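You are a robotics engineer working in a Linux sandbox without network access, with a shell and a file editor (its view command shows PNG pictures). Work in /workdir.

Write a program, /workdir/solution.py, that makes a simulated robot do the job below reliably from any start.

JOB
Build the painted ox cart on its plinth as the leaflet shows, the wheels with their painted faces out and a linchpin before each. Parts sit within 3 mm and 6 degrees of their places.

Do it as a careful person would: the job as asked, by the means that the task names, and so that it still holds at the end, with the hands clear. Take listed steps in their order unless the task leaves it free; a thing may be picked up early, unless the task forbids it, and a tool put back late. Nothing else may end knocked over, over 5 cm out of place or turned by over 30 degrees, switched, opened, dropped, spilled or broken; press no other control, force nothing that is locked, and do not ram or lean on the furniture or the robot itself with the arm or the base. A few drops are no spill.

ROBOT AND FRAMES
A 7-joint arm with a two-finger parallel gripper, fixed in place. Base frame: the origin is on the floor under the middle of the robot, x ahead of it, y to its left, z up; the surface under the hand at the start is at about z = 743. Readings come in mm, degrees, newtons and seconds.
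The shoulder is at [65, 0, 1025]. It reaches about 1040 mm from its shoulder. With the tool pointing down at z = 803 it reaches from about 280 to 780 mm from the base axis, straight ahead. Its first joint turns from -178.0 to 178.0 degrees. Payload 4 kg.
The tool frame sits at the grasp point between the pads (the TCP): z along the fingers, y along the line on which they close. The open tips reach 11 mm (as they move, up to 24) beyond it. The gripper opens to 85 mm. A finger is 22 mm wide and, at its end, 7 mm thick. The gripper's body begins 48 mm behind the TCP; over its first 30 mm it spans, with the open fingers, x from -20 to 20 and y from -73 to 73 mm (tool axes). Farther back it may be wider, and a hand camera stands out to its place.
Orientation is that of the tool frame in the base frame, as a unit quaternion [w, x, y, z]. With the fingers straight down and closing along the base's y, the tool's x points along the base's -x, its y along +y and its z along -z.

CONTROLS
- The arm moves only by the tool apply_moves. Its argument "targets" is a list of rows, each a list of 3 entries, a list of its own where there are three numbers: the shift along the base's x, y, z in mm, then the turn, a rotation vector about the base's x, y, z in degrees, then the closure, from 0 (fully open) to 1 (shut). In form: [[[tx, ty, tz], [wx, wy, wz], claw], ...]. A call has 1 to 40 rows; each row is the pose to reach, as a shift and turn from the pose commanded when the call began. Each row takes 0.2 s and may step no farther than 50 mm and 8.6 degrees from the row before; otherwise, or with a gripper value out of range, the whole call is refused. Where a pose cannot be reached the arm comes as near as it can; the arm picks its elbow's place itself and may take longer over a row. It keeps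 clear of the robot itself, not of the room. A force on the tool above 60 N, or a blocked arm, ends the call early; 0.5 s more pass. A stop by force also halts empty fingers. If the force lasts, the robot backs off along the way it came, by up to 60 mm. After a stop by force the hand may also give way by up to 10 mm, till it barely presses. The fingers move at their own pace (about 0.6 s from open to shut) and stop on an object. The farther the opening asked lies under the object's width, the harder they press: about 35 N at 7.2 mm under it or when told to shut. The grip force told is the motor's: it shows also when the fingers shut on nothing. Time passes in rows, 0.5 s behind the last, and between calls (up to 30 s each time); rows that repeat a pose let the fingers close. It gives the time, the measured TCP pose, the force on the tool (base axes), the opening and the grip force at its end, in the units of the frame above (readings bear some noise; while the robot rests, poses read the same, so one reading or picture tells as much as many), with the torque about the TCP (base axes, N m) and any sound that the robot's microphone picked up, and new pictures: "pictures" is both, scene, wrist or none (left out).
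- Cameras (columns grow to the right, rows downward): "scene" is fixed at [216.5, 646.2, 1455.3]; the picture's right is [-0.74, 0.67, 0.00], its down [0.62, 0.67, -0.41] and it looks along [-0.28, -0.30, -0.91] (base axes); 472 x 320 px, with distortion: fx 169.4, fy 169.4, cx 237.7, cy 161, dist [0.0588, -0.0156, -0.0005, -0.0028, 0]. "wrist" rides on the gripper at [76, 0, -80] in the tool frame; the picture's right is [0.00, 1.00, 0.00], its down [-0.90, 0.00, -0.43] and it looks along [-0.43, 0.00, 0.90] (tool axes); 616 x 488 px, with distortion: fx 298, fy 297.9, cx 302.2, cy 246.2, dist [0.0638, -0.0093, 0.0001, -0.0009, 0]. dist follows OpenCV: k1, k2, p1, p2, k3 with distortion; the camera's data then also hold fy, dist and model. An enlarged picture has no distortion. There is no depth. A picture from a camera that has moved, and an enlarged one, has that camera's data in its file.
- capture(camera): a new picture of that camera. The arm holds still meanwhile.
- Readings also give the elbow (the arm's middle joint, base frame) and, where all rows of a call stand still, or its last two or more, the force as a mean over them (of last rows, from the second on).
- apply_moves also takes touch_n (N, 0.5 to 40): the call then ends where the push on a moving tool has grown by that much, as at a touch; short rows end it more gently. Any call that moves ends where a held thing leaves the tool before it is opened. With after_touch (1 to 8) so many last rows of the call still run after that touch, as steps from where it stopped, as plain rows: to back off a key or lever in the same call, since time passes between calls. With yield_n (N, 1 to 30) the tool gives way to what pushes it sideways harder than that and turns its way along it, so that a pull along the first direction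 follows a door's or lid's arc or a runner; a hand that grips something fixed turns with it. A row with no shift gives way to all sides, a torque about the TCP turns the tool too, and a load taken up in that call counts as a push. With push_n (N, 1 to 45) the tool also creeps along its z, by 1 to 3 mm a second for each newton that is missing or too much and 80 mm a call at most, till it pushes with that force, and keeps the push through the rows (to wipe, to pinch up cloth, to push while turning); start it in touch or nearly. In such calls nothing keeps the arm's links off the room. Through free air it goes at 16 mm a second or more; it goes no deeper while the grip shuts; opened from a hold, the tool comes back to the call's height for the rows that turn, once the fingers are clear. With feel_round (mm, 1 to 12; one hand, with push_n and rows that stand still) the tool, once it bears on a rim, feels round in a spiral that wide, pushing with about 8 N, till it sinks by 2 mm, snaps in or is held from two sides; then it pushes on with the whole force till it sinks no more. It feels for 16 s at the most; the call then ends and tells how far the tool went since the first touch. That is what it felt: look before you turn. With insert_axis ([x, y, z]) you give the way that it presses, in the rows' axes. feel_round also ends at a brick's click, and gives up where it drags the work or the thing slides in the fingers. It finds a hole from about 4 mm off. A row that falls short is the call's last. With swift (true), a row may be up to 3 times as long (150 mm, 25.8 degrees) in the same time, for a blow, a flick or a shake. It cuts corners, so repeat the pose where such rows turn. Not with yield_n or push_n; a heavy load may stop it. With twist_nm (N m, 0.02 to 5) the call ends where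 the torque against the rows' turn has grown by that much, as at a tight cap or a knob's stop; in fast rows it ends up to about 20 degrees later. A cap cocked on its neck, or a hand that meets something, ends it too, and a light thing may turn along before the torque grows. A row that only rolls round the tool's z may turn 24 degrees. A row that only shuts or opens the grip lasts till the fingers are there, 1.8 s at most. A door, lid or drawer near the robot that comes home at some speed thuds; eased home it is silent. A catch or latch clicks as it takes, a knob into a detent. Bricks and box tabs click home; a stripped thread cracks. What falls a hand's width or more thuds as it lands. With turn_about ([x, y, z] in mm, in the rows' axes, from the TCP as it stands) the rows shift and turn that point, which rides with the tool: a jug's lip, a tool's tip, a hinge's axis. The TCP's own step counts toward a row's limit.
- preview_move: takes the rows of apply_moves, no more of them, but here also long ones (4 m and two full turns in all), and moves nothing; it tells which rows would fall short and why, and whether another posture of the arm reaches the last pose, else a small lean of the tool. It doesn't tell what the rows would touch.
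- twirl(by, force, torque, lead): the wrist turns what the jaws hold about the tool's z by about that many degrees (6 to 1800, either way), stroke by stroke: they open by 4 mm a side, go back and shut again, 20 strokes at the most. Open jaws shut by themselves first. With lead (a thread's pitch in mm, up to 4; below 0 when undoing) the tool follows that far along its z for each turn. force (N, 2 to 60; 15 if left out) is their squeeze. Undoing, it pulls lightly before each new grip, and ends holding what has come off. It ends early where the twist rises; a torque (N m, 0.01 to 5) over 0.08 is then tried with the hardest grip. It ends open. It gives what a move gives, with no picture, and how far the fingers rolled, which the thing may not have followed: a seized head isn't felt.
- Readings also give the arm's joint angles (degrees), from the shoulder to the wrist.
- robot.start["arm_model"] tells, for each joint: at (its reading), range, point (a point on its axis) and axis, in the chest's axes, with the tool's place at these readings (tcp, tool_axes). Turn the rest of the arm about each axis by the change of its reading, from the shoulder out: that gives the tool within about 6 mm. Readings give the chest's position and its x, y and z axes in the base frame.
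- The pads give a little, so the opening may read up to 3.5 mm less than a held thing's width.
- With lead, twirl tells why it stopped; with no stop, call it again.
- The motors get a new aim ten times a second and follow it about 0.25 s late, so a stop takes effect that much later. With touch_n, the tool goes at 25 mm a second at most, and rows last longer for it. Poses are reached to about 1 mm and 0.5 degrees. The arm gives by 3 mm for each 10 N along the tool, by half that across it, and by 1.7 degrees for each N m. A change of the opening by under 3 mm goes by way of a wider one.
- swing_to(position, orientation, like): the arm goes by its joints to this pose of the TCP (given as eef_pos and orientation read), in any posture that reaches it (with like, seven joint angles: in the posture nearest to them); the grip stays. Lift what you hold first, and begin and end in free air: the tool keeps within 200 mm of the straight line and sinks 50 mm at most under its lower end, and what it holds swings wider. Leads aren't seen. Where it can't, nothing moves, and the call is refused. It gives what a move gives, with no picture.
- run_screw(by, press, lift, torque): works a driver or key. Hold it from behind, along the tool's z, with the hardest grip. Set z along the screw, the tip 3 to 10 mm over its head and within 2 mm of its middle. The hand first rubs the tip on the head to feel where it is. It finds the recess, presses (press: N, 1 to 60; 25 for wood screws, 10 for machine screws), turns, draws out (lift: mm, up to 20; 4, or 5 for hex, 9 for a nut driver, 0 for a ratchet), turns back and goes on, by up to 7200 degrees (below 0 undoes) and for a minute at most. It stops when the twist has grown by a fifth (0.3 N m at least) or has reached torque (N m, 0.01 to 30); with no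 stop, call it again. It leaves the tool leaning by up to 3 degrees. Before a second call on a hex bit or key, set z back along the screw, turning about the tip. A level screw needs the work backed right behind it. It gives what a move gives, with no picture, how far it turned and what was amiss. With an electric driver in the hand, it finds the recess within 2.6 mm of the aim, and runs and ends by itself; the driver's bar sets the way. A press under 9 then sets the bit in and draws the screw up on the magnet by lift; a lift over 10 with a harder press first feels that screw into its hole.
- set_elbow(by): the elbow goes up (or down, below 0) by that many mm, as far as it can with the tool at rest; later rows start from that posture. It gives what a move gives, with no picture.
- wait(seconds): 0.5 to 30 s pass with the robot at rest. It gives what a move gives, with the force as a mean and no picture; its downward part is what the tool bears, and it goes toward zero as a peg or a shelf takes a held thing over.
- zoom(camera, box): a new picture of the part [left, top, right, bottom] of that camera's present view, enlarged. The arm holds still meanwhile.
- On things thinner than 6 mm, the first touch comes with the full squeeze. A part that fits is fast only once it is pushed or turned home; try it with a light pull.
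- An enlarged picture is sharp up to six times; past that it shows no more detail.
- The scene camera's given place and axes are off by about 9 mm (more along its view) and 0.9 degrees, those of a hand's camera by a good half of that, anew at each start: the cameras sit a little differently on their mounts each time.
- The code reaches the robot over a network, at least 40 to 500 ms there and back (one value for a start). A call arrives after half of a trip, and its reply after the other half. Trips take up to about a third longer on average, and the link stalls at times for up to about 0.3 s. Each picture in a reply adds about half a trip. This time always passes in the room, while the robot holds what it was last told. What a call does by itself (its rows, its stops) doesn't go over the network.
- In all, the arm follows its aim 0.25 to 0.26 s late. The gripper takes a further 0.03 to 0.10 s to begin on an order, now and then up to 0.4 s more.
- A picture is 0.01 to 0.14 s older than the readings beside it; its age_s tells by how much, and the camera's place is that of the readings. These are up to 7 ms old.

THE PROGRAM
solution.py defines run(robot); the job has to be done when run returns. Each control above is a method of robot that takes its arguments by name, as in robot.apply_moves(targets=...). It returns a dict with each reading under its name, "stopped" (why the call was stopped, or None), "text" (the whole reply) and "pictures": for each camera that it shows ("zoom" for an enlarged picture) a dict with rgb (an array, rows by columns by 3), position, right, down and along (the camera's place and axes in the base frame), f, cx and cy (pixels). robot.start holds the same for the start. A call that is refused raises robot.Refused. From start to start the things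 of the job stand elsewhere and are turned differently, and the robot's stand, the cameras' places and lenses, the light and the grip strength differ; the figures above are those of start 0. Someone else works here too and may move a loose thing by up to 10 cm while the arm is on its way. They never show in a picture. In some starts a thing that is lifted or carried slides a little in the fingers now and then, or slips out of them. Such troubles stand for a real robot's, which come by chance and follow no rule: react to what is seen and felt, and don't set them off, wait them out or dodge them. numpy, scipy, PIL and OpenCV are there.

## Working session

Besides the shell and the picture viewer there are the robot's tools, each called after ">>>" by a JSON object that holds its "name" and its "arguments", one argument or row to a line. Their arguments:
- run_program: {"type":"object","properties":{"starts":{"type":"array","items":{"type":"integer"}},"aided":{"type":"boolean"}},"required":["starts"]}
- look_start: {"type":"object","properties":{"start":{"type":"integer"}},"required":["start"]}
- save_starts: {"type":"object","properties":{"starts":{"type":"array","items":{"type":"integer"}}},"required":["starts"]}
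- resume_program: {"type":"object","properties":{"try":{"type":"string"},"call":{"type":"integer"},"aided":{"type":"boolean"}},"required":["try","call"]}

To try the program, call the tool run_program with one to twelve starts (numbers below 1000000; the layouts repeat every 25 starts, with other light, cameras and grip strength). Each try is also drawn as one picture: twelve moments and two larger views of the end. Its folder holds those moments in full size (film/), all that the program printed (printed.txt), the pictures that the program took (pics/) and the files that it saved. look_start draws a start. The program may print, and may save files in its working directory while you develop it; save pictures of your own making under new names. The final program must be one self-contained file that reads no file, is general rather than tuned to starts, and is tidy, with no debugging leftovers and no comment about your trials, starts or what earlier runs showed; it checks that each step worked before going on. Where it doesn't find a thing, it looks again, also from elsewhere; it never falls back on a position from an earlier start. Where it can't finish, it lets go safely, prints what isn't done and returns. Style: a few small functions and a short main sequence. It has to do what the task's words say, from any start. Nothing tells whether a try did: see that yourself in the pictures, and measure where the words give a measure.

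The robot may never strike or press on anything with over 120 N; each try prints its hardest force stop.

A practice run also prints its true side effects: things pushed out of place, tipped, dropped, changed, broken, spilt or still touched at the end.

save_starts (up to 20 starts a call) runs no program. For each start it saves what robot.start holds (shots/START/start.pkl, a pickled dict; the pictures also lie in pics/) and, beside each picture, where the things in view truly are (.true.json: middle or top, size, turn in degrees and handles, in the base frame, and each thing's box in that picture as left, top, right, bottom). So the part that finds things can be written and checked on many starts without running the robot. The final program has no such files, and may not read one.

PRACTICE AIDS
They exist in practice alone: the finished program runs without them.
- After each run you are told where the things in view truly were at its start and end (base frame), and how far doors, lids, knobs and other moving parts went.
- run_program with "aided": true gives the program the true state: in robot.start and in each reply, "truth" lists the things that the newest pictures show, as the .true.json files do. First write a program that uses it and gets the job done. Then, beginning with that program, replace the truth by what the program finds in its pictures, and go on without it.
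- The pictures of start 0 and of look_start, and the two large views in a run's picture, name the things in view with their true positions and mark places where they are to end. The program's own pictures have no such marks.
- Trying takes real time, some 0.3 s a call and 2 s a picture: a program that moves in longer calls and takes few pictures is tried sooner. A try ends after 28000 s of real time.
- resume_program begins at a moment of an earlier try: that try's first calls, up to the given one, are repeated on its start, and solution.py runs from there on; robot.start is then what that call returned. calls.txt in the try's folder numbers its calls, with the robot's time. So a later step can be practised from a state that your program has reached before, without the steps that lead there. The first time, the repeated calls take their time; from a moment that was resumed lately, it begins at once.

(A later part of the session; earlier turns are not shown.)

View /workdir/tmp/a.png

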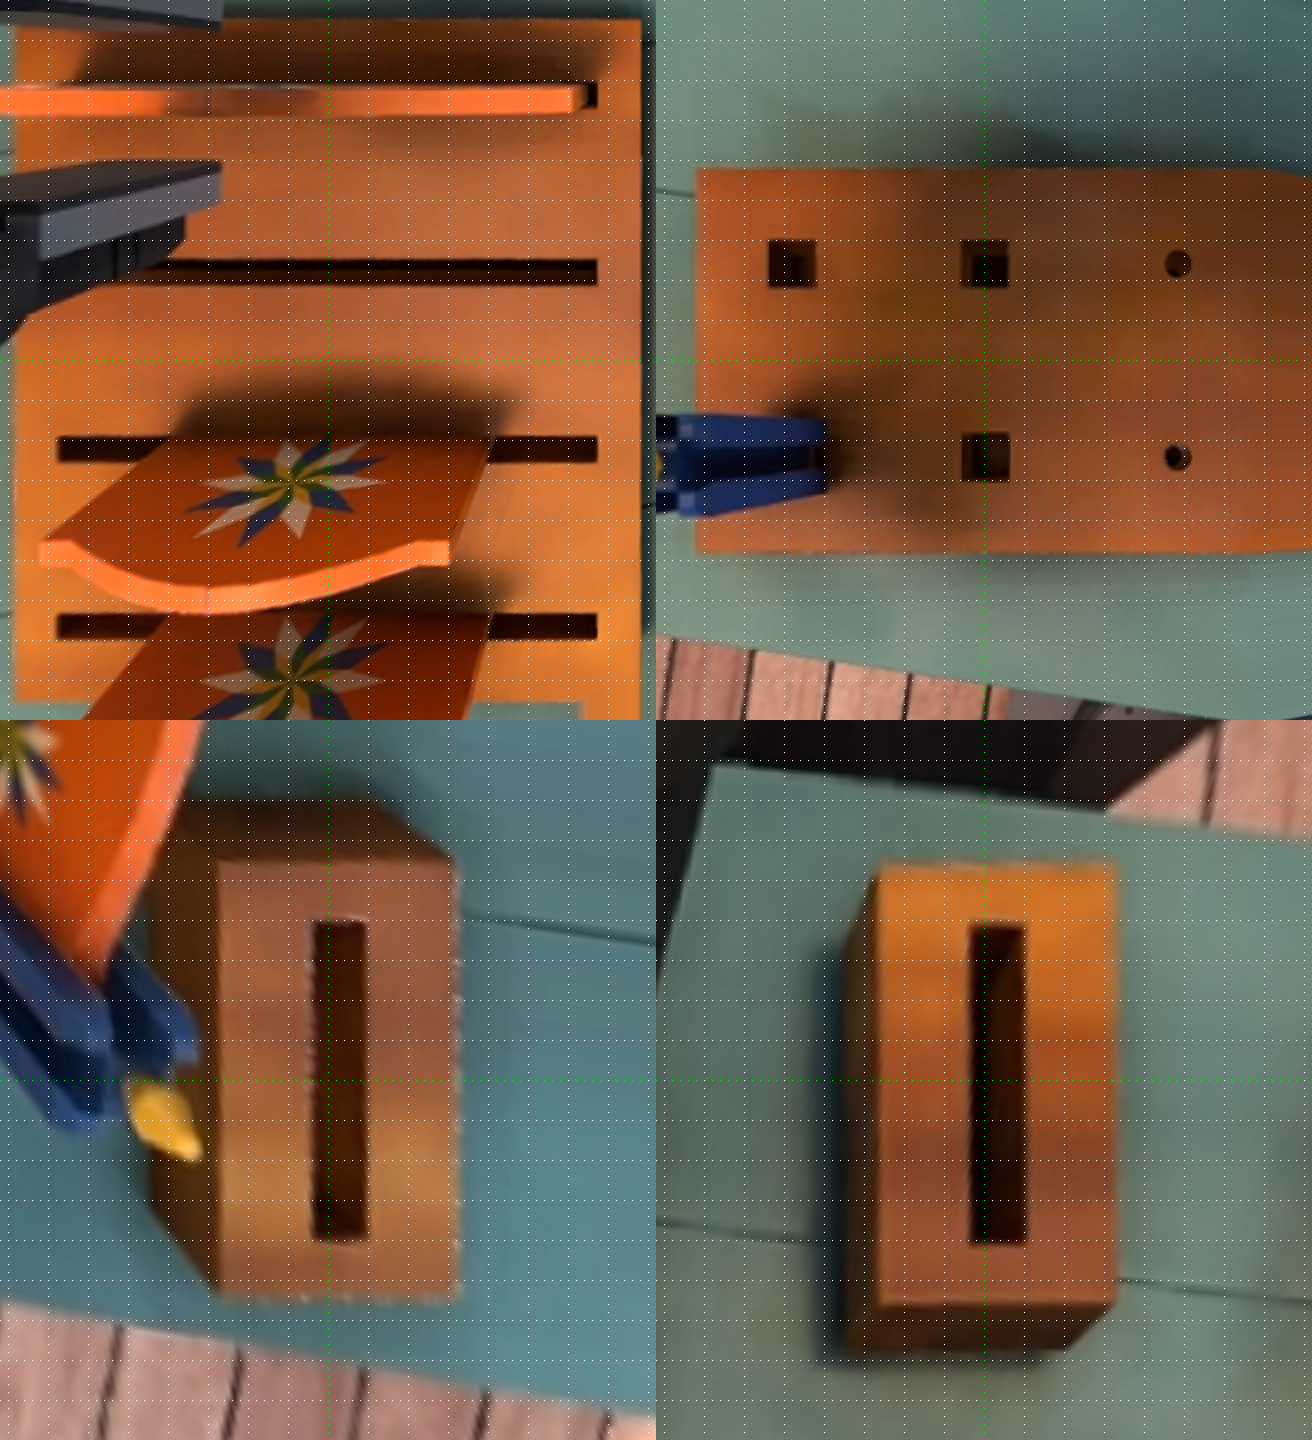

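```bash
cd /workdir && ls && ls dev src && cat mk.sh && wc -l src/* && cat src/10_geom* src/20_shapes*
```

```text
__pycache__
dev
e1.py
explib.py
lg.sh
mk.sh
mont.py
montage.py
old
pics
runs
shots
solution.py
src
start0
tab.py
tab2.py
tmp
dev:
b1.py
b2.py
cal1.py
crop.py
data.py
dr.py
e_drop.py
e_slip.py
eng.py
g1.py
g2.py
g3.py
h1.py
inh.py
m2.py
m3.py
map.py
n1.py
overlay.py
p1.py
p2.py
p3.py
p4.py
rect.py
rect2.py
resume.py
s2.pkl
show.py
skip.py
sv.py
t1.py
t2.py
t3.py
t4.py
t5.py
t6.py
t7.py
t8.py
t9.py
tri.py
util.py
v1.py
v2.py
v3.py
x1.pkl
x2.py

src:
10_geom.py
20_shapes.py
30_vision.py
35_search.py
40_arm.py
50_bench.py
60_plan.py
70_build.py
#!/bin/bash
cd /workdir; cat src/*.py > solution.py
[ "$1" = final ] || cat dev/overlay.py $1 >> solution.py
python -m py_compile solution.py && wc -l solution.py
   79 src/10_geom.py
  183 src/20_shapes.py
  197 src/30_vision.py
  130 src/35_search.py
  113 src/40_arm.py
  216 src/50_bench.py
  236 src/60_plan.py
  207 src/70_build.py
 1361 total
"""Builds the painted ox cart on its plinth, in the order of the leaflet.

Every thing on the table has a model made of convex solids. The models are found in the wrist
camera's pictures by colour and fitted to the edges; the same models keep the hand clear of things.
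Lengths are in mm, angles in degrees, and poses are 4 x 4 matrices.
"""
import itertools
from functools import cached_property, lru_cache, partial

import cv2
import numpy as np
from scipy.spatial import ConvexHull, cKDTree
from scipy.spatial.transform import Rotation


# ---------------------------------------------------------------- poses

def pose(x=0.0, y=0.0, z=0.0, rx=0.0, ry=0.0, rz=0.0):
    out = np.eye(4)
    out[:3, :3] = Rotation.from_euler("xyz", [rx, ry, rz], degrees=True).as_matrix()
    out[:3, 3] = x, y, z
    return out


def pose_of(position, axes):
    out = np.eye(4)
    out[:3, :3], out[:3, 3] = Rotation.from_matrix(axes).as_matrix(), position
    return out


def motion(shift=(0, 0, 0), turn=(0, 0, 0), about=(0, 0, 0)):
    """A turn (rotation vector) about a point, then a shift."""
    out = np.eye(4)
    out[:3, :3] = Rotation.from_rotvec(turn, degrees=True).as_matrix()
    out[:3, 3] = np.add(shift, about) - out[:3, :3] @ about
    return out


def inv(m):
    return np.linalg.inv(m)


def put(m, points):
    return np.asarray(points, float) @ m[:3, :3].T + m[:3, 3]


def turn_between(a, b):
    """The rotation vector, in base axes, that turns pose a into pose b."""
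    return Rotation.from_matrix(b[:3, :3] @ a[:3, :3].T).as_rotvec(degrees=True)


def raised(tool, by):
    return motion([0, 0, by]) @ tool


def part_way(a, b, share):
    return motion((b - a)[:3, 3] * share, turn_between(a, b) * share, a[:3, 3]) @ a


def between(a, b, count):
    return [part_way(a, b, share) for share in np.linspace(0, 1, count)]


def length(v):
    return np.linalg.norm(v, axis=-1)


def unit(v):
    return v / np.maximum(length(v), 1e-9)[..., None]


def heading(v):
    return np.degrees(np.arctan2(v[1], v[0]))


def wrap(angle):
    return (angle + 180) % 360 - 180


# ---------------------------------------------------------------- models

PAINTS = dict(table=(92, 125, 122), brown=(95, 58, 46), wood=(185, 133, 100), red=(188, 60, 52),
              green=(58, 112, 73), orange=(182, 85, 40), rack=(165, 85, 38), sack=(170, 135, 90),
              yellow=(220, 170, 50), brass=(135, 100, 35), blue=(39, 53, 90), tyre=(61, 55, 56),
              hole=(35, 18, 14), white=(185, 172, 170), hand=(35, 35, 38))
PAINT = {name: i for i, name in enumerate(PAINTS)}


class Shape:
    """A union of convex solids, each given as (paint, corner points)."""

    def __init__(self, *solids):
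        self.solids = solids
        planes, edges = [], []
        for paint, corners in solids:
            hull = ConvexHull(corners)
            planes.append(np.unique(hull.equations.round(5), axis=0))
            normal = hull.equations[:, :3]
            for i, side in np.argwhere(hull.neighbors > np.arange(len(normal))[:, None]):
                j = hull.neighbors[i, side]
                if normal[i] @ normal[j] < 0.9999:
                    a, b = hull.points[np.delete(hull.simplices[i], side)]
                    count = int(length(b - a) / 1.5) + 1
                    along = a + (np.arange(count)[:, None] + 0.5) / count * (b - a)
                    edges.append(np.c_[along, np.tile(np.r_[unit(b - a), normal[i], normal[j], PAINT[paint]],
                                                      (count, 1))])
        self.planes = np.vstack(planes)
        self.first = np.cumsum([0] + [len(p) for p in planes[:-1]])
        self.paints = np.array([PAINT[paint] for paint, _ in solids])
        edges = np.vstack(edges)
        self.points, self.along, self.normal_a, self.normal_b = np.split(edges[:, :12], 4, axis=1)
        self.edge_paints = edges[:, 12].astype(int)
        self.corners = np.vstack([corners for _, corners in solids])
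        self.low, self.high = self.corners.min(0), self.corners.max(0)
        self.middle, self.radius = (self.low + self.high) / 2, length(self.high - self.low) / 2
        self.sparse = self.points[np.unique(self.points // 5, axis=0, return_index=True)[1]]

    def hit(self, origins, rays):
        """How far along each ray the shape is met (inf if not), and the paint there."""
        gap = -(origins @ self.planes[:, :3].T + self.planes[:, 3])
        rate = rays @ self.planes[:, :3].T + 1e-9
        reach = gap / rate
        enter = np.maximum.reduceat(np.where(rate < 0, reach, -np.inf), self.first, axis=1)
        leave = np.minimum.reduceat(np.where(rate > 0, reach, np.inf), self.first, axis=1)
        enter[(enter > leave) | (enter < 0)] = np.inf
        return enter.min(1), self.paints[enter.argmin(1)]

    def distance(self, points, limit):
        """The least distance of these points from the shape (below 0 inside), up to limit."""
        points = points[((points > self.low - limit) & (points < self.high + limit)).all(1)]
        height = points @ self.planes[:, :3].T + self.planes[:, 3]
        return np.maximum.reduceat(height, self.first, axis=1).min(initial=limit)


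def box(xs, ys, zs):
    return np.array(list(itertools.product(xs, ys, zs)), float)


def bar(x, y, zs, at=(0, 0)):
    return box((at[0] - x, at[0] + x), (at[1] - y, at[1] + y), zs)


def rod(profile, at=pose(), sides=20):
    """A solid of revolution about z from (z, radius) pairs."""
    angle = (np.arange(sides) + 0.5) * 2 * np.pi / sides
    return put(at, [(r * np.cos(a), r * np.sin(a), z) for z, r in profile for a in angle])


def plate(outline, half):
    """An outline in x and z, drawn out to both sides along y."""
    return np.array([(x, y, z) for x, z in outline for y in (-half, half)], float)


def mirrored(*solids):
    return [(paint, corners * [side, 1, 1]) for paint, corners in solids for side in (1, -1)]


def hole(radius, *at, **turn):
    return "hole", rod([(-0.05, radius), (0.05, radius)], pose(*at, **turn))


def peg(x, y, foot, top):
    return "wood", rod([(foot, 3), (top - 3, 3), (top, 1.5)], pose(x, y))


def board(half):
    arch = [((half - 6) * t, 49 + 12 * np.cos(t * np.pi / 2)) for t in np.linspace(-1, 1, 13)]
    return Shape(("orange", plate([(-half, 0), (half, 0), (half, 49), (-half, 49)], 2.5)),
                 ("orange", plate(arch, 2.5)))


FOUR = [(1, 1), (1, -1), (-1, 1), (-1, -1)]
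SHAPES = {
    # The plinth's frame is the cart's: on the table under the axle, x along the axle, y to the rear.
    "plinth": Shape(("brown", box((-87.2, 87.2), (-234.2, 79.2), (4, 18))), ("brown", bar(40, 10, (0, 67))),
                    ("brown", bar(8, 8, (0, 87), (0, -210))),
                    peg(-30, 0, 67, 113), peg(30, 0, 67, 113), peg(0, -210, 87, 123)),
    "axle": Shape(("green", bar(58, 10, (0, 20))),
                  *mirrored(("green", box((8.6, 58), (-10, 10), (0, 34))), hole(3.5, 30, 0, 34),
                            ("wood", rod([(58, 6.5), (93, 6.5), (96, 4.5)], pose(z=10, ry=90))),
                            hole(2.8, 84, 0, 16.45))),
    "pole": Shape(("red", bar(8, 147.5, (0, 14))), hole(3.5, 0, -127.5, 14), hole(3.5, 0, -127.5, 0)),
    "bed": Shape(("orange", bar(56, 80, (0, 16))), *mirrored(hole(3.5, 30, 0, 16)),
                 *[("hole", bar(5, 5, (15.95, 16.05), (45 * i, 69 * j))) for i, j in FOUR],
                 *[("sack", np.vstack([bar(20 - a, 24.5 - b, zs, (0, y)) for a, b, zs in
                                       ((0, 5, (16, 45)), (5, 0, (16, 45)), (5, 5, (16, 50)))]))
                   for y in (-25, 25)]),
    # The wheel's x is its axis, from the plain face to the painted one.
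    "wheel": Shape(("tyre", rod([(0, 55), (12, 55)], pose(ry=90), 48)),
                   ("orange", rod([(-0.05, 53.7), (12.05, 53.7)], pose(ry=90), 48)),
                   ("blue", rod([(12, 14), (18, 12)], pose(ry=90))),
                   ("blue", rod([(-0.1, 8), (0, 8)], pose(ry=90)))),
    "linchpin": Shape(("yellow", rod([(0, 5.9), (18.5, 5.9), (20, 4.7)])),
                      ("brass", rod([(-17.7, 0.9), (-15.5, 2.1), (0, 2.1)]))),
    "stake": Shape(("blue", bar(4.5, 4.5, (0, 60))), ("wood", bar(4.5, 4.5, (-14, 0))),
                   ("yellow", rod([(60, 2.5), (63, 4.4), (69, 1.6)], sides=10)),
                   *[("blue", np.vstack([bar(3, 3, (0, 55), (6 * i, 6 * j)), bar(1.4, 1.4, (59,), (6 * i, 6 * j))]))
                     for i, j in FOUR]),
    "long board": board(63.6),
    "short board": board(39.6),
    "yoke": Shape(("yellow", bar(8.6, 8, (6, 22))), hole(3.5, 0, 0, 22), *mirrored(
        ("yellow", plate([(8.6, 0), (20, 0), (25, 8), (25, 23), (8.6, 22)], 8)),
        ("yellow", plate([(25, 8), (42, 12), (42, 24.2), (25, 23)], 8)),
        ("yellow", plate([(42, 12), (57, 8), (57, 21), (42, 24.2)], 8)),
        ("yellow", plate([(57, 8), (62, 0), (72, 0), (73.8, 14), (72, 18), (57, 21)], 8)))),
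    "wheel rest": Shape(("rack", bar(27, 54, (0, 24)))),
    "stake rack": Shape(("rack", bar(72, 48, (0, 25))), hole(3.3, 48, 24, 25), hole(3.3, 48, -24, 25)),
    "board rack": Shape(("rack", bar(78, 85, (0, 17)))),
    "tin": Shape(("red", rod([(0, 37.5), (34, 37.5)], sides=32))),
    "leaflet": Shape(("white", plate([(0, 0), (150, 0), (150, 258)], 211))),
    "mast": Shape(("hand", rod([(740, 35), (1600, 35)], pose(-60, 155), 8))),
}

# What stands together on the table at the start, the one at the bottom first.
WHEEL_IN_REST = [("wheel rest", pose()), ("wheel", pose(-3, 0, 61))]
BOARD_SLOTS = [("short board" if y < 0 else "long board", pose(0, y, 5)) for y in (-66, -22, 22, 66)]
KITS = [[("plinth", pose())], [("axle", pose())], [("pole", pose())], [("bed", pose())], [("yoke", pose())],
        [("board rack", pose()), *BOARD_SLOTS],
        [("stake rack", pose())] + [("stake", pose(24 * i - 24, 24 * j, 25)) for i, j in FOUR],
        WHEEL_IN_REST, WHEEL_IN_REST, [("tin", pose())], [("leaflet", pose())]]
SMALL_KITS = [[("linchpin", pose(z=5.9, ry=90))]] * 2


def tip_reach(width):
    """How far the finger tips reach beyond the TCP at this opening."""
    return np.sqrt(57 ** 2 - (width / 2 - 5.5) ** 2) - 32.7


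@lru_cache(None)
def hand_shape(width):
    """The gripper, and with some margin its camera and the wrist, in the tool's frame."""
    y, tip = width / 2, tip_reach(width)
    finger = [box((-11, 11), (y, y + 7.5), (tip - 38, tip)), box((-10, 10), (y + 7, y + 13), (tip - 44, tip - 6)),
              np.vstack([box((-19, 19), (y, y + 12), (tip - 43,)), box((-19, 19), (6, 22), (-82,))]),
              np.vstack([box((-14, 14), (y + 3, y + 14), (tip - 38,)), box((-14, 14), (y + 28,), (tip - 48,)),
                         box((-14, 14), (20, 61 + width / 7), (-64 - width / 5, -75 - width / 5))])]
    body = [bar(20, 20, (-105, -48)), bar(20, 43, (-105, -66)), rod([(-240, 43), (-98, 43)], sides=10),
            rod([(-360, 60), (-250, 60), (-230, 43)], sides=10), box((-60, -30), (-26, 26), (-126, -79)),
            box((30, 81), (-52, 52), (-168, -133)), box((30, 70), (-12, 12), (-130, -100)),
            plate([(56, -91), (87, -76), (103, -107), (71, -122)], 19)]
    return Shape(*[("hand", c * [1, side, 1]) for c in finger for side in (1, -1)], *[("hand", c) for c in body])


class Thing:
    def __init__(self, name, at, shape=None):
        self.name, self.pose, self.shape = name, at, shape or SHAPES[name]

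    @property
    def middle(self):
        return put(self.pose, self.shape.middle)


def clearance(a, others, limit=12.0):
    """The gap between a thing and the nearest of the others, up to limit."""
    for b in others:
        if length(a.middle - b.middle) < a.shape.radius + b.shape.radius + limit:
            a_in_b = inv(b.pose) @ a.pose
            limit = min(b.shape.distance(put(a_in_b, a.shape.sparse), limit),
                        a.shape.distance(put(inv(a_in_b), b.shape.sparse), limit))
    return limit
```

```bash
cd /workdir && cat src/30_vision* src/35_search*
```

```text
# ---------------------------------------------------------------- seeing

def tint(rgb):
    """Two measures of hue and a weak one of brightness, which shading changes little."""
    total = rgb.sum(-1) + 30
    return np.stack([(rgb[..., 0] - rgb[..., 1]) / total, (rgb[..., 2] - rgb[..., 1]) / total,
                     0.1 * np.log(total)], -1)


TINTS = tint(np.array(list(PAINTS.values()), np.float32))


class Lens:
    """What is learnt about the wrist camera: its true place against the reported one, and its colour cast."""

    def __init__(self):
        self.mount, self.gains = np.eye(4), np.ones(3, np.float32)

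    def balance(self, views):
        """Sets the gains so that the table has its known colour."""
        rgb = np.vstack([view.rgb[::4, ::4].reshape(-1, 3) for view in views])
        table = rgb[length(tint(rgb) - TINTS[PAINT["table"]]) < 0.08]
        self.gains = np.float32(PAINTS["table"] / np.median(table, axis=0))


class View:
    """A picture without distortion, with the things that ride with the camera and block its sight."""

    def __init__(self, picture, lens, riders=()):
        self.lens, self.riders = lens, list(riders)
        self.focal = np.array([picture["f"], picture.get("fy", picture["f"])])
        self.centre = np.array([picture["cx"], picture["cy"]])
        self.reported = pose_of(picture["position"], np.c_[picture["right"], picture["down"], picture["along"]])
        self.rgb = np.ascontiguousarray(picture["rgb"]).astype(np.float32)
        self.size = np.array(self.rgb.shape[1::-1])
        if "dist" in picture:
            matrix, bend = np.r_[np.c_[np.diag(self.focal), self.centre], [[0, 0, 1]]], np.array(picture["dist"], float)
            plain = cv2.getOptimalNewCameraMatrix(matrix, bend, self.size.tolist(), 0)[0]
            self.rgb = cv2.undistort(self.rgb, matrix, bend, None, plain)
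            self.focal, self.centre = plain.diagonal()[:2], plain[:2, 2]

    @property
    def pose(self):
        return self.reported @ self.lens.mount

    @cached_property
    def free(self):
        """A mask, at a quarter of the size, of where no rider blocks the sight."""
        pixels = np.mgrid[0:self.size[0]:4, 0:self.size[1]:4].T
        depth, _ = cast(self.riders, self.pose[:3, 3], self.rays(pixels.reshape(-1, 2)))
        return cv2.erode(np.isinf(depth).reshape(pixels.shape[:2]).astype(np.float32), np.ones((7, 7)))

    def project(self, points):
        local = put(inv(self.pose), points)
        return local[..., :2] / np.maximum(local[..., 2:], 1.0) * self.focal + self.centre

    def rays(self, pixels):
        return unit(np.c_[(pixels - self.centre) / self.focal, np.ones(len(pixels))]) @ self.pose[:3, :3].T

    def shows(self, pixels, margin=2):
        return ((pixels > margin) & (pixels < self.size - 1 - margin)).all(-1)

    def colours(self, pixels):
        return cv2.remap(self.rgb, pixels.astype(np.float32), None, cv2.INTER_LINEAR,
                         borderMode=cv2.BORDER_REPLICATE) * self.lens.gains


def cast(things, origin, rays):
    """For rays from a point: the distance to the first thing met, and its paint."""
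    depth, paint = np.full(len(rays), np.inf), np.full(len(rays), PAINT["table"])
    for thing in things:
        to_middle = thing.middle - origin
        near = np.flatnonzero(to_middle @ to_middle - (rays @ to_middle) ** 2 < thing.shape.radius ** 2)
        if len(near):
            reach, met = thing.shape.hit(put(inv(thing.pose), origin), rays[near] @ thing.pose[:3, :3])
            first = reach < depth[near]
            depth[near[first]], paint[near[first]] = reach[first], met[first]
    return depth, paint


def outline(thing, view, scene):
    """Visible points of a thing's outline, their outward directions in the picture, and the paints on both sides."""
    shape, eye = thing.shape, view.pose[:3, 3]
    sight = shape.points - put(inv(thing.pose), eye)
    rim = np.flatnonzero((sight * shape.normal_a).sum(1) * (sight * shape.normal_b).sum(1) < 0)
    pixels = view.project(put(thing.pose, shape.points[rim]))
    rim, pixels = rim[view.shows(pixels, 4)], pixels[view.shows(pixels, 4)]
    spaced = np.unique(np.c_[pixels // 4, shape.edge_paints[rim]], axis=0, return_index=True)[1]
    rim, pixels = rim[spaced], pixels[spaced]
    points = shape.points[rim]
    normals = unit(view.project(put(thing.pose, points + 0.1 * shape.along[rim])) - pixels)[:, ::-1] * [1, -1]
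    back = np.abs((sight[rim] * shape.normal_a[rim]).sum(1, keepdims=True)) * shape.normal_b[rim]
    back += np.abs((sight[rim] * shape.normal_b[rim]).sum(1, keepdims=True)) * shape.normal_a[rim]
    normals *= np.sign(((view.project(put(thing.pose, points + 0.1 * unit(back))) - pixels) * normals).sum(1))[:, None]
    scene = [thing] + [t for t in [*scene, *view.riders] if t is not thing]
    distance = length(sight[rim])
    ahead, _ = cast(scene, eye, view.rays(pixels + 0.05 * normals))
    behind, outer = cast(scene, eye, view.rays(pixels + 1.5 * normals))
    _, inner = cast(scene, eye, view.rays(pixels - 1.5 * normals))
    keep = (ahead > distance - 0.7) & (inner == shape.edge_paints[rim]) & (outer != PAINT["hand"])
    keep &= (outer != inner) | (behind > distance + 8)
    return points[keep], normals[keep], inner[keep], outer[keep]


def match_edges(view, pixels, normals, inner, outer, span):
    """Looks along each normal for an edge between the expected paints; gives its offset and a weight."""
    steps = np.arange(-span - 3, span + 3.1, 0.5)
    line = pixels[:, None] + steps[:, None] * normals[:, None]
    rgb = sum(view.colours(line + k * normals[:, None, ::-1] * [1, -1]) for k in (-1, 0, 1)) / 3
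    emphasis = np.where(inner[:, None, None] == PAINT["hole"], [0.2, 0.2, 1.3], 1.0)
    tints = tint(rgb) * emphasis
    inside, outside = (tints[:, :-10] + tints[:, 2:-8]) / 2, (tints[:, 8:-2] + tints[:, 10:]) / 2
    change = rgb[:, 7:-3] - rgb[:, 3:-7]
    strength = length(change - 0.6 * change.mean(-1, keepdims=True))
    own, expected = TINTS[inner][:, None] * emphasis, (TINTS[inner] - TINTS[outer])[:, None] * emphasis
    size = length(expected) + 0.02
    as_expected = np.clip(((inside - outside) * expected).sum(-1) / size ** 2, 0, 0.6) / 0.6
    leaves_own = np.clip((length(outside - own) - length(inside - own)) / 0.15, 0, 1)
    score = np.maximum(as_expected, 0.7 * leaves_own) + 0.3 * (inner == outer)[:, None]
    score *= strength / (strength + 8) / (1 + (length(inside - own) / 0.2) ** 4)
    score *= 1 - 0.25 * (steps[5:-5] / span) ** 2
    before, here, after = strength[:, :-2], strength[:, 1:-1], strength[:, 2:]
    score = score[:, 1:-1] * ((here >= before) & (here > after))
    best = np.arange(len(pixels)), score.argmax(1)
    before, here, after = before[best], here[best], after[best]
    offset = steps[6:-6][best[1]] + np.clip(0.25 * (before - after) / (before - 2 * here + after - 1e-6), -0.5, 0.5)
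    return offset, np.where(score[best] > 0.12, score[best], 0)


class Body:
    """Things that move as one in a fit. play is how far they may shift and turn along the axes of frame."""

    def __init__(self, things, play, frame=None):
        self.things, self.play = things, np.array(play, float)
        self.frame = motion(things[0].middle) if frame is None else frame
        self.moved, self.quality, self.seen = np.zeros(6), 0.0, 0

    def move(self, step):
        change = self.frame @ motion(step[:3], step[3:]) @ inv(self.frame)
        self.moved += step
        for thing in self.things:
            thing.pose = change @ thing.pose


def edge_terms(body, view, scene, slack):
    """For each outline point: its paint, its miss in pixels, its weight, and how body and camera change the miss."""
    parts = [(thing, *outline(thing, view, scene)) for thing in body.things]
    points = np.vstack([put(thing.pose, local) for thing, local, *_ in parts])
    if len(points) < 5:
        return np.zeros(0, int), np.zeros(0), np.zeros(0), np.zeros((0, 6)), np.zeros((0, 6))
    normals, inner, outer = (np.concatenate([part[i] for part in parts]) for i in (2, 3, 4))
    local = put(inv(view.pose), points)
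    span = np.clip(round(slack * view.focal[0] / np.median(local[:, 2])), 2, 45)
    offset, weight = match_edges(view, view.project(points), normals, inner, outer, span)
    pull = normals * view.focal / local[:, 2:]
    pull = np.c_[pull, -(pull * local[:, :2]).sum(1) / local[:, 2]]
    in_frame = pull @ view.pose[:3, :3].T @ body.frame[:3, :3]
    lever = put(inv(body.frame), points)
    return (inner, offset, weight, np.c_[in_frame, np.radians(np.cross(lever, in_frame))],
            -np.c_[pull, np.radians(np.cross(local, pull))])


def fit(bodies, views, scene, slacks=(6, 3, 1.5, 0.7), mount_play=0.0):
    """Moves the bodies (and, given play, the camera on its mount) till their outlines lie on the pictures' edges.

    Each slack is how far, in mm, one round looks for the edges. A body's quality is the share of its outline found.
    """
    play = np.concatenate([body.play for body in bodies] + [mount_play * np.array([5, 5, 5, 0.6, 0.6, 0.6])])
    lens, mount_moved = views[0].lens, np.zeros(6)
    for slack in slacks:
        paints, misses, weights, rows, owners, scales = [], [], [], [], [], []
        for (i, body), view in itertools.product(enumerate(bodies), views):
            paint, miss, weight, by_body, by_mount = edge_terms(body, view, scene, slack)
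            row = np.zeros((len(miss), len(play)))
            row[:, 6 * i:6 * i + 6], row[:, -6:] = by_body, by_mount
            paints.append(paint), misses.append(miss), rows.append(row * play), owners.append(np.full(len(miss), i))
            weights.append(weight * min(1.0, 60 / (len(miss) + 1)))
            scales.append(length(by_body[:, :3]))
        paint, miss, weight, owner, scale = map(np.concatenate, (paints, misses, weights, owners, scales))
        rows = np.vstack(rows)
        moved = np.concatenate([body.moved for body in bodies] + [mount_moved]) / np.maximum(play, 1e-9)
        step = np.zeros(len(play))
        for share in (1, 0.7, 0.5, 0.35, 0.25, 0.2, 0.15, 0.15):
            trust = weight / (1 + ((miss - rows @ step) / np.maximum(share * slack * scale, 0.7)) ** 2) ** 2
            step = np.linalg.solve(rows.T * trust @ rows + np.eye(len(play)), rows.T @ (trust * miss) - moved)
        found = (weight > 0) & (np.abs(miss - rows @ step) < np.maximum(1.2, 0.5 * scale))
        step *= play
        for i, body in enumerate(bodies):
            body.move(step[6 * i:6 * i + 6])
            body.seen = (owner == i).sum()
            counts, hits = (np.bincount(paint[owner == i], w, len(PAINTS)) for w in (None, found[owner == i]))
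            body.quality = (hits / np.sqrt(counts + 4)).sum() / max((counts / np.sqrt(counts + 4)).sum(), 3)
        mount_moved += step[-6:]
        lens.mount = lens.mount @ motion(step[-6:-3], step[-3:])
    return bodies[0].quality


def resemblance(tints, paint):
    miss = tints - TINTS[paint]
    return np.exp(np.einsum("...i,...i", miss, miss) / -0.012)


def spread_out(points, count):
    """The indices of so many of the points, as far apart as can be."""
    chosen, gap = [], length(points - points.mean(0))
    for _ in range(count):
        chosen.append(gap.argmax())
        gap = np.minimum(gap if len(chosen) > 1 else np.inf, length(points - points[chosen[-1]]))
    return chosen


def top_view(things):
    """For each paint, spots (x, y, height) that show from above of things on a table at z = 0, or around them."""
    corners = np.vstack([put(thing.pose, thing.shape.corners) for thing in things])
    first, last = corners.min(0)[:2] - 16, corners.max(0)[:2] + 16
    step = max(1.0, length(last - first) / 200)
    x, y = np.meshgrid(np.arange(first[0], last[0], step), np.arange(first[1], last[1], step))
    eye = np.r_[(first + last) / 2, 1e5]
    depth, paint = cast(things, eye, unit(np.c_[x.ravel(), y.ravel(), np.zeros(x.size)] - eye))
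    spots = np.c_[x.ravel(), y.ravel(), 8 * np.round(np.nan_to_num(eye[2] - depth, neginf=0) / 8)]
    covered, low = np.isfinite(depth), spots[:, 2] < 130
    inset, gap, low_gap = (step * cv2.distanceTransform(np.uint8(mask).reshape(x.shape), cv2.DIST_L2, 3).ravel()
                           for mask in (covered, ~covered, ~(covered & low)))
    usable = (inset > min(4, inset.max() / 4)) & low | (gap > 8) & (low_gap < 13)
    by_paint = {one: spots[usable & (paint == one)] for one in set(paint[usable]) - {PAINT["hole"]}}
    return {one: own[spread_out(own[:, :2], int(min(np.sqrt(len(own)) * step, 50)) + 1)]
            for one, own in by_paint.items()}


def expectation(view, things):
    """Two maps at half the picture's size: how far off the known things are, and how well they explain its colours."""
    pixels = np.mgrid[0:view.size[0]:2, 0:view.size[1]:2].T
    coarse = pixels[::2, ::2]
    depth, paint = (cv2.resize(np.float32(one).reshape(coarse.shape[:2]), pixels.shape[1::-1], interpolation=0)
                    for one in cast(things, view.pose[:3, 3], view.rays(coarse.reshape(-1, 2))))
    tints, explained = tint(view.colours(pixels)), np.zeros_like(depth)
    for one in set(np.unique(paint).astype(int)) - {PAINT["table"]}:
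        near = cv2.dilate(np.uint8(paint == one), np.ones((5, 5))) > 0
        explained[near] = np.maximum(explained[near], resemblance(tints[near], one))
    return np.minimum(depth, 1e4), explained


class Overview:
    """Maps of a square of the table: how well the pictures show a paint that is new there, at a height over a cell."""

    def __init__(self, views, centre, half, table, known):
        self.views, self.table, self.cell = views, table, max(2.0, half / 150)
        self.expected = [expectation(view, known) for view in views]
        steps = np.arange(-half, half, self.cell)
        self.grid = np.stack(np.meshgrid(centre[0] + steps, centre[1] + steps, indexing="ij"), -1)
        self.size, self.border = len(steps), int(320 / self.cell)
        self.maps = {}

    def add_level(self, height, paints):
        points = np.dstack([self.grid, np.full((self.size, self.size), self.table + height)])
        likes, frees = [], []
        for view, maps in zip(self.views, self.expected):
            at = np.float32(view.project(points))
            depth, explained = (cv2.remap(one, at / 2, None, cv2.INTER_NEAREST) for one in maps)
            free = cv2.remap(view.free, at / 4, None, cv2.INTER_LINEAR)
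            free[depth < length(points - view.pose[:3, 3]) - 30] = 0
            tints = tint(view.colours(at))
            bare = resemblance(tints, PAINT["table"])
            likes.append([free * np.maximum(bare, explained) if paint == PAINT["table"] else
                          free * np.maximum(resemblance(tints, paint) - explained, 0) * (1 - bare ** 2)
                          for paint in paints])
            frees.append(free)
        for paint, like in zip(paints, np.swapaxes(likes, 0, 1)):
            like = like.max(0) if paint == PAINT["table"] else like.sum(0) / np.maximum(sum(frees), 1)
            self.maps[height, paint] = cv2.GaussianBlur(like + 0.1 * (1 - np.max(frees, 0)), (0, 0), 0.6)

    def scores(self, spots, yaws):
        """For each yaw: the mean, geometric over the paints, of the likeness at the spots when moved to each cell."""
        needed = {(height, paint) for paint, own in spots.items() for height in own[:, 2]}
        for level in {height for height, _ in needed - set(self.maps)}:
            self.add_level(level, [paint for height, paint in needed if height == level])
        padded = {key: np.pad(self.maps[key], self.border) for key in needed}
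        total = np.zeros((len(yaws), self.size, self.size), np.float32)
        for (k, yaw), (paint, own) in itertools.product(enumerate(yaws), spots.items()):
            cells = np.int32(put(pose(rz=yaw), own) / self.cell + self.border + 0.5)
            summed = sum(padded[height, paint][i:i + self.size, j:j + self.size]
                         for (i, j, _), height in zip(cells, own[:, 2]))
            total[k] += np.log(summed / len(own) + 0.03) * len(own) ** 0.5
        return np.exp(total / sum(len(own) ** 0.5 for own in spots.values()))

    def matches(self, things, others):
        """Free places for the things' common origin where the colours agree, the best first, each with its score."""
        yaws, near = np.arange(0, 360, 6), int(20 / self.cell)
        scores = self.scores(top_view(things), yaws)
        for other in others:
            cells = np.int32((put(other.pose, other.shape.corners)[:, :2] - self.grid[0, 0]) / self.cell)
            scores *= cv2.fillConvexPoly(np.ones_like(scores[0]), cv2.convexHull(cells[:, ::-1].copy()), 0)
        for _ in range(40):
            k, i, j = np.unravel_index(scores.argmax(), scores.shape)
            yield scores[k, i, j], pose(*self.grid[i, j], self.table, rz=yaws[k])
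            scores[np.abs(wrap(yaws - yaws[k])) < 50, max(i - near, 0):i + near, max(j - near, 0):j + near] = 0


def search(kit, overview, others):
    """The best place on the table for a kit of (name, pose) among other things: its rating, and the things there."""
    found = []
    for score, place in overview.matches([Thing(*item) for item in kit], others):
        things = [Thing(name, place @ at) for name, at in kit]
        if len(found) == 8 or any(rating ** 2 > score for rating, _ in found):
            break
        if clearance(things[0], others) > -4:
            quality = fit([Body(things, [10, 10, 0, 0, 0, 8])], overview.views, others + things, (12, 6, 3, 2))
            found.append((np.sqrt(quality * score) * (clearance(things[0], others) > -2), things))
    return max(found, key=lambda entry: entry[0], default=(0.0, []))


def plain_side(wheel, views, scene):
    """Above 0 if the pictures show plain wood on the wheel's plain face and paint on the other, below 0 if not."""
    ring = rod([(0, 24), (0, 36), (0, 47)], pose(ry=90))
    vote = 0.0
    for view, side in itertools.product(views, (-1, 1)):
        points, eye = put(wheel.pose, ring + [6 + 6.1 * side, 0, 0]), view.pose[:3, 3]
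        facing, pixels = side * unit(eye - points) @ wheel.pose[:3, 0], view.project(points)
        depth, _ = cast([*scene, *view.riders], eye, unit(points - eye))
        seen = view.shows(pixels) & (facing > 0.2) & (depth > length(points - eye) - 2)
        if seen.sum() > 15:
            tints = tint(view.colours(pixels[None, seen])[0])
            even = (length(tints - np.median(tints, axis=0)) < 0.06).mean()
            vote -= side * (even - 0.7) * facing[seen].sum() / len(ring)
    return vote
```

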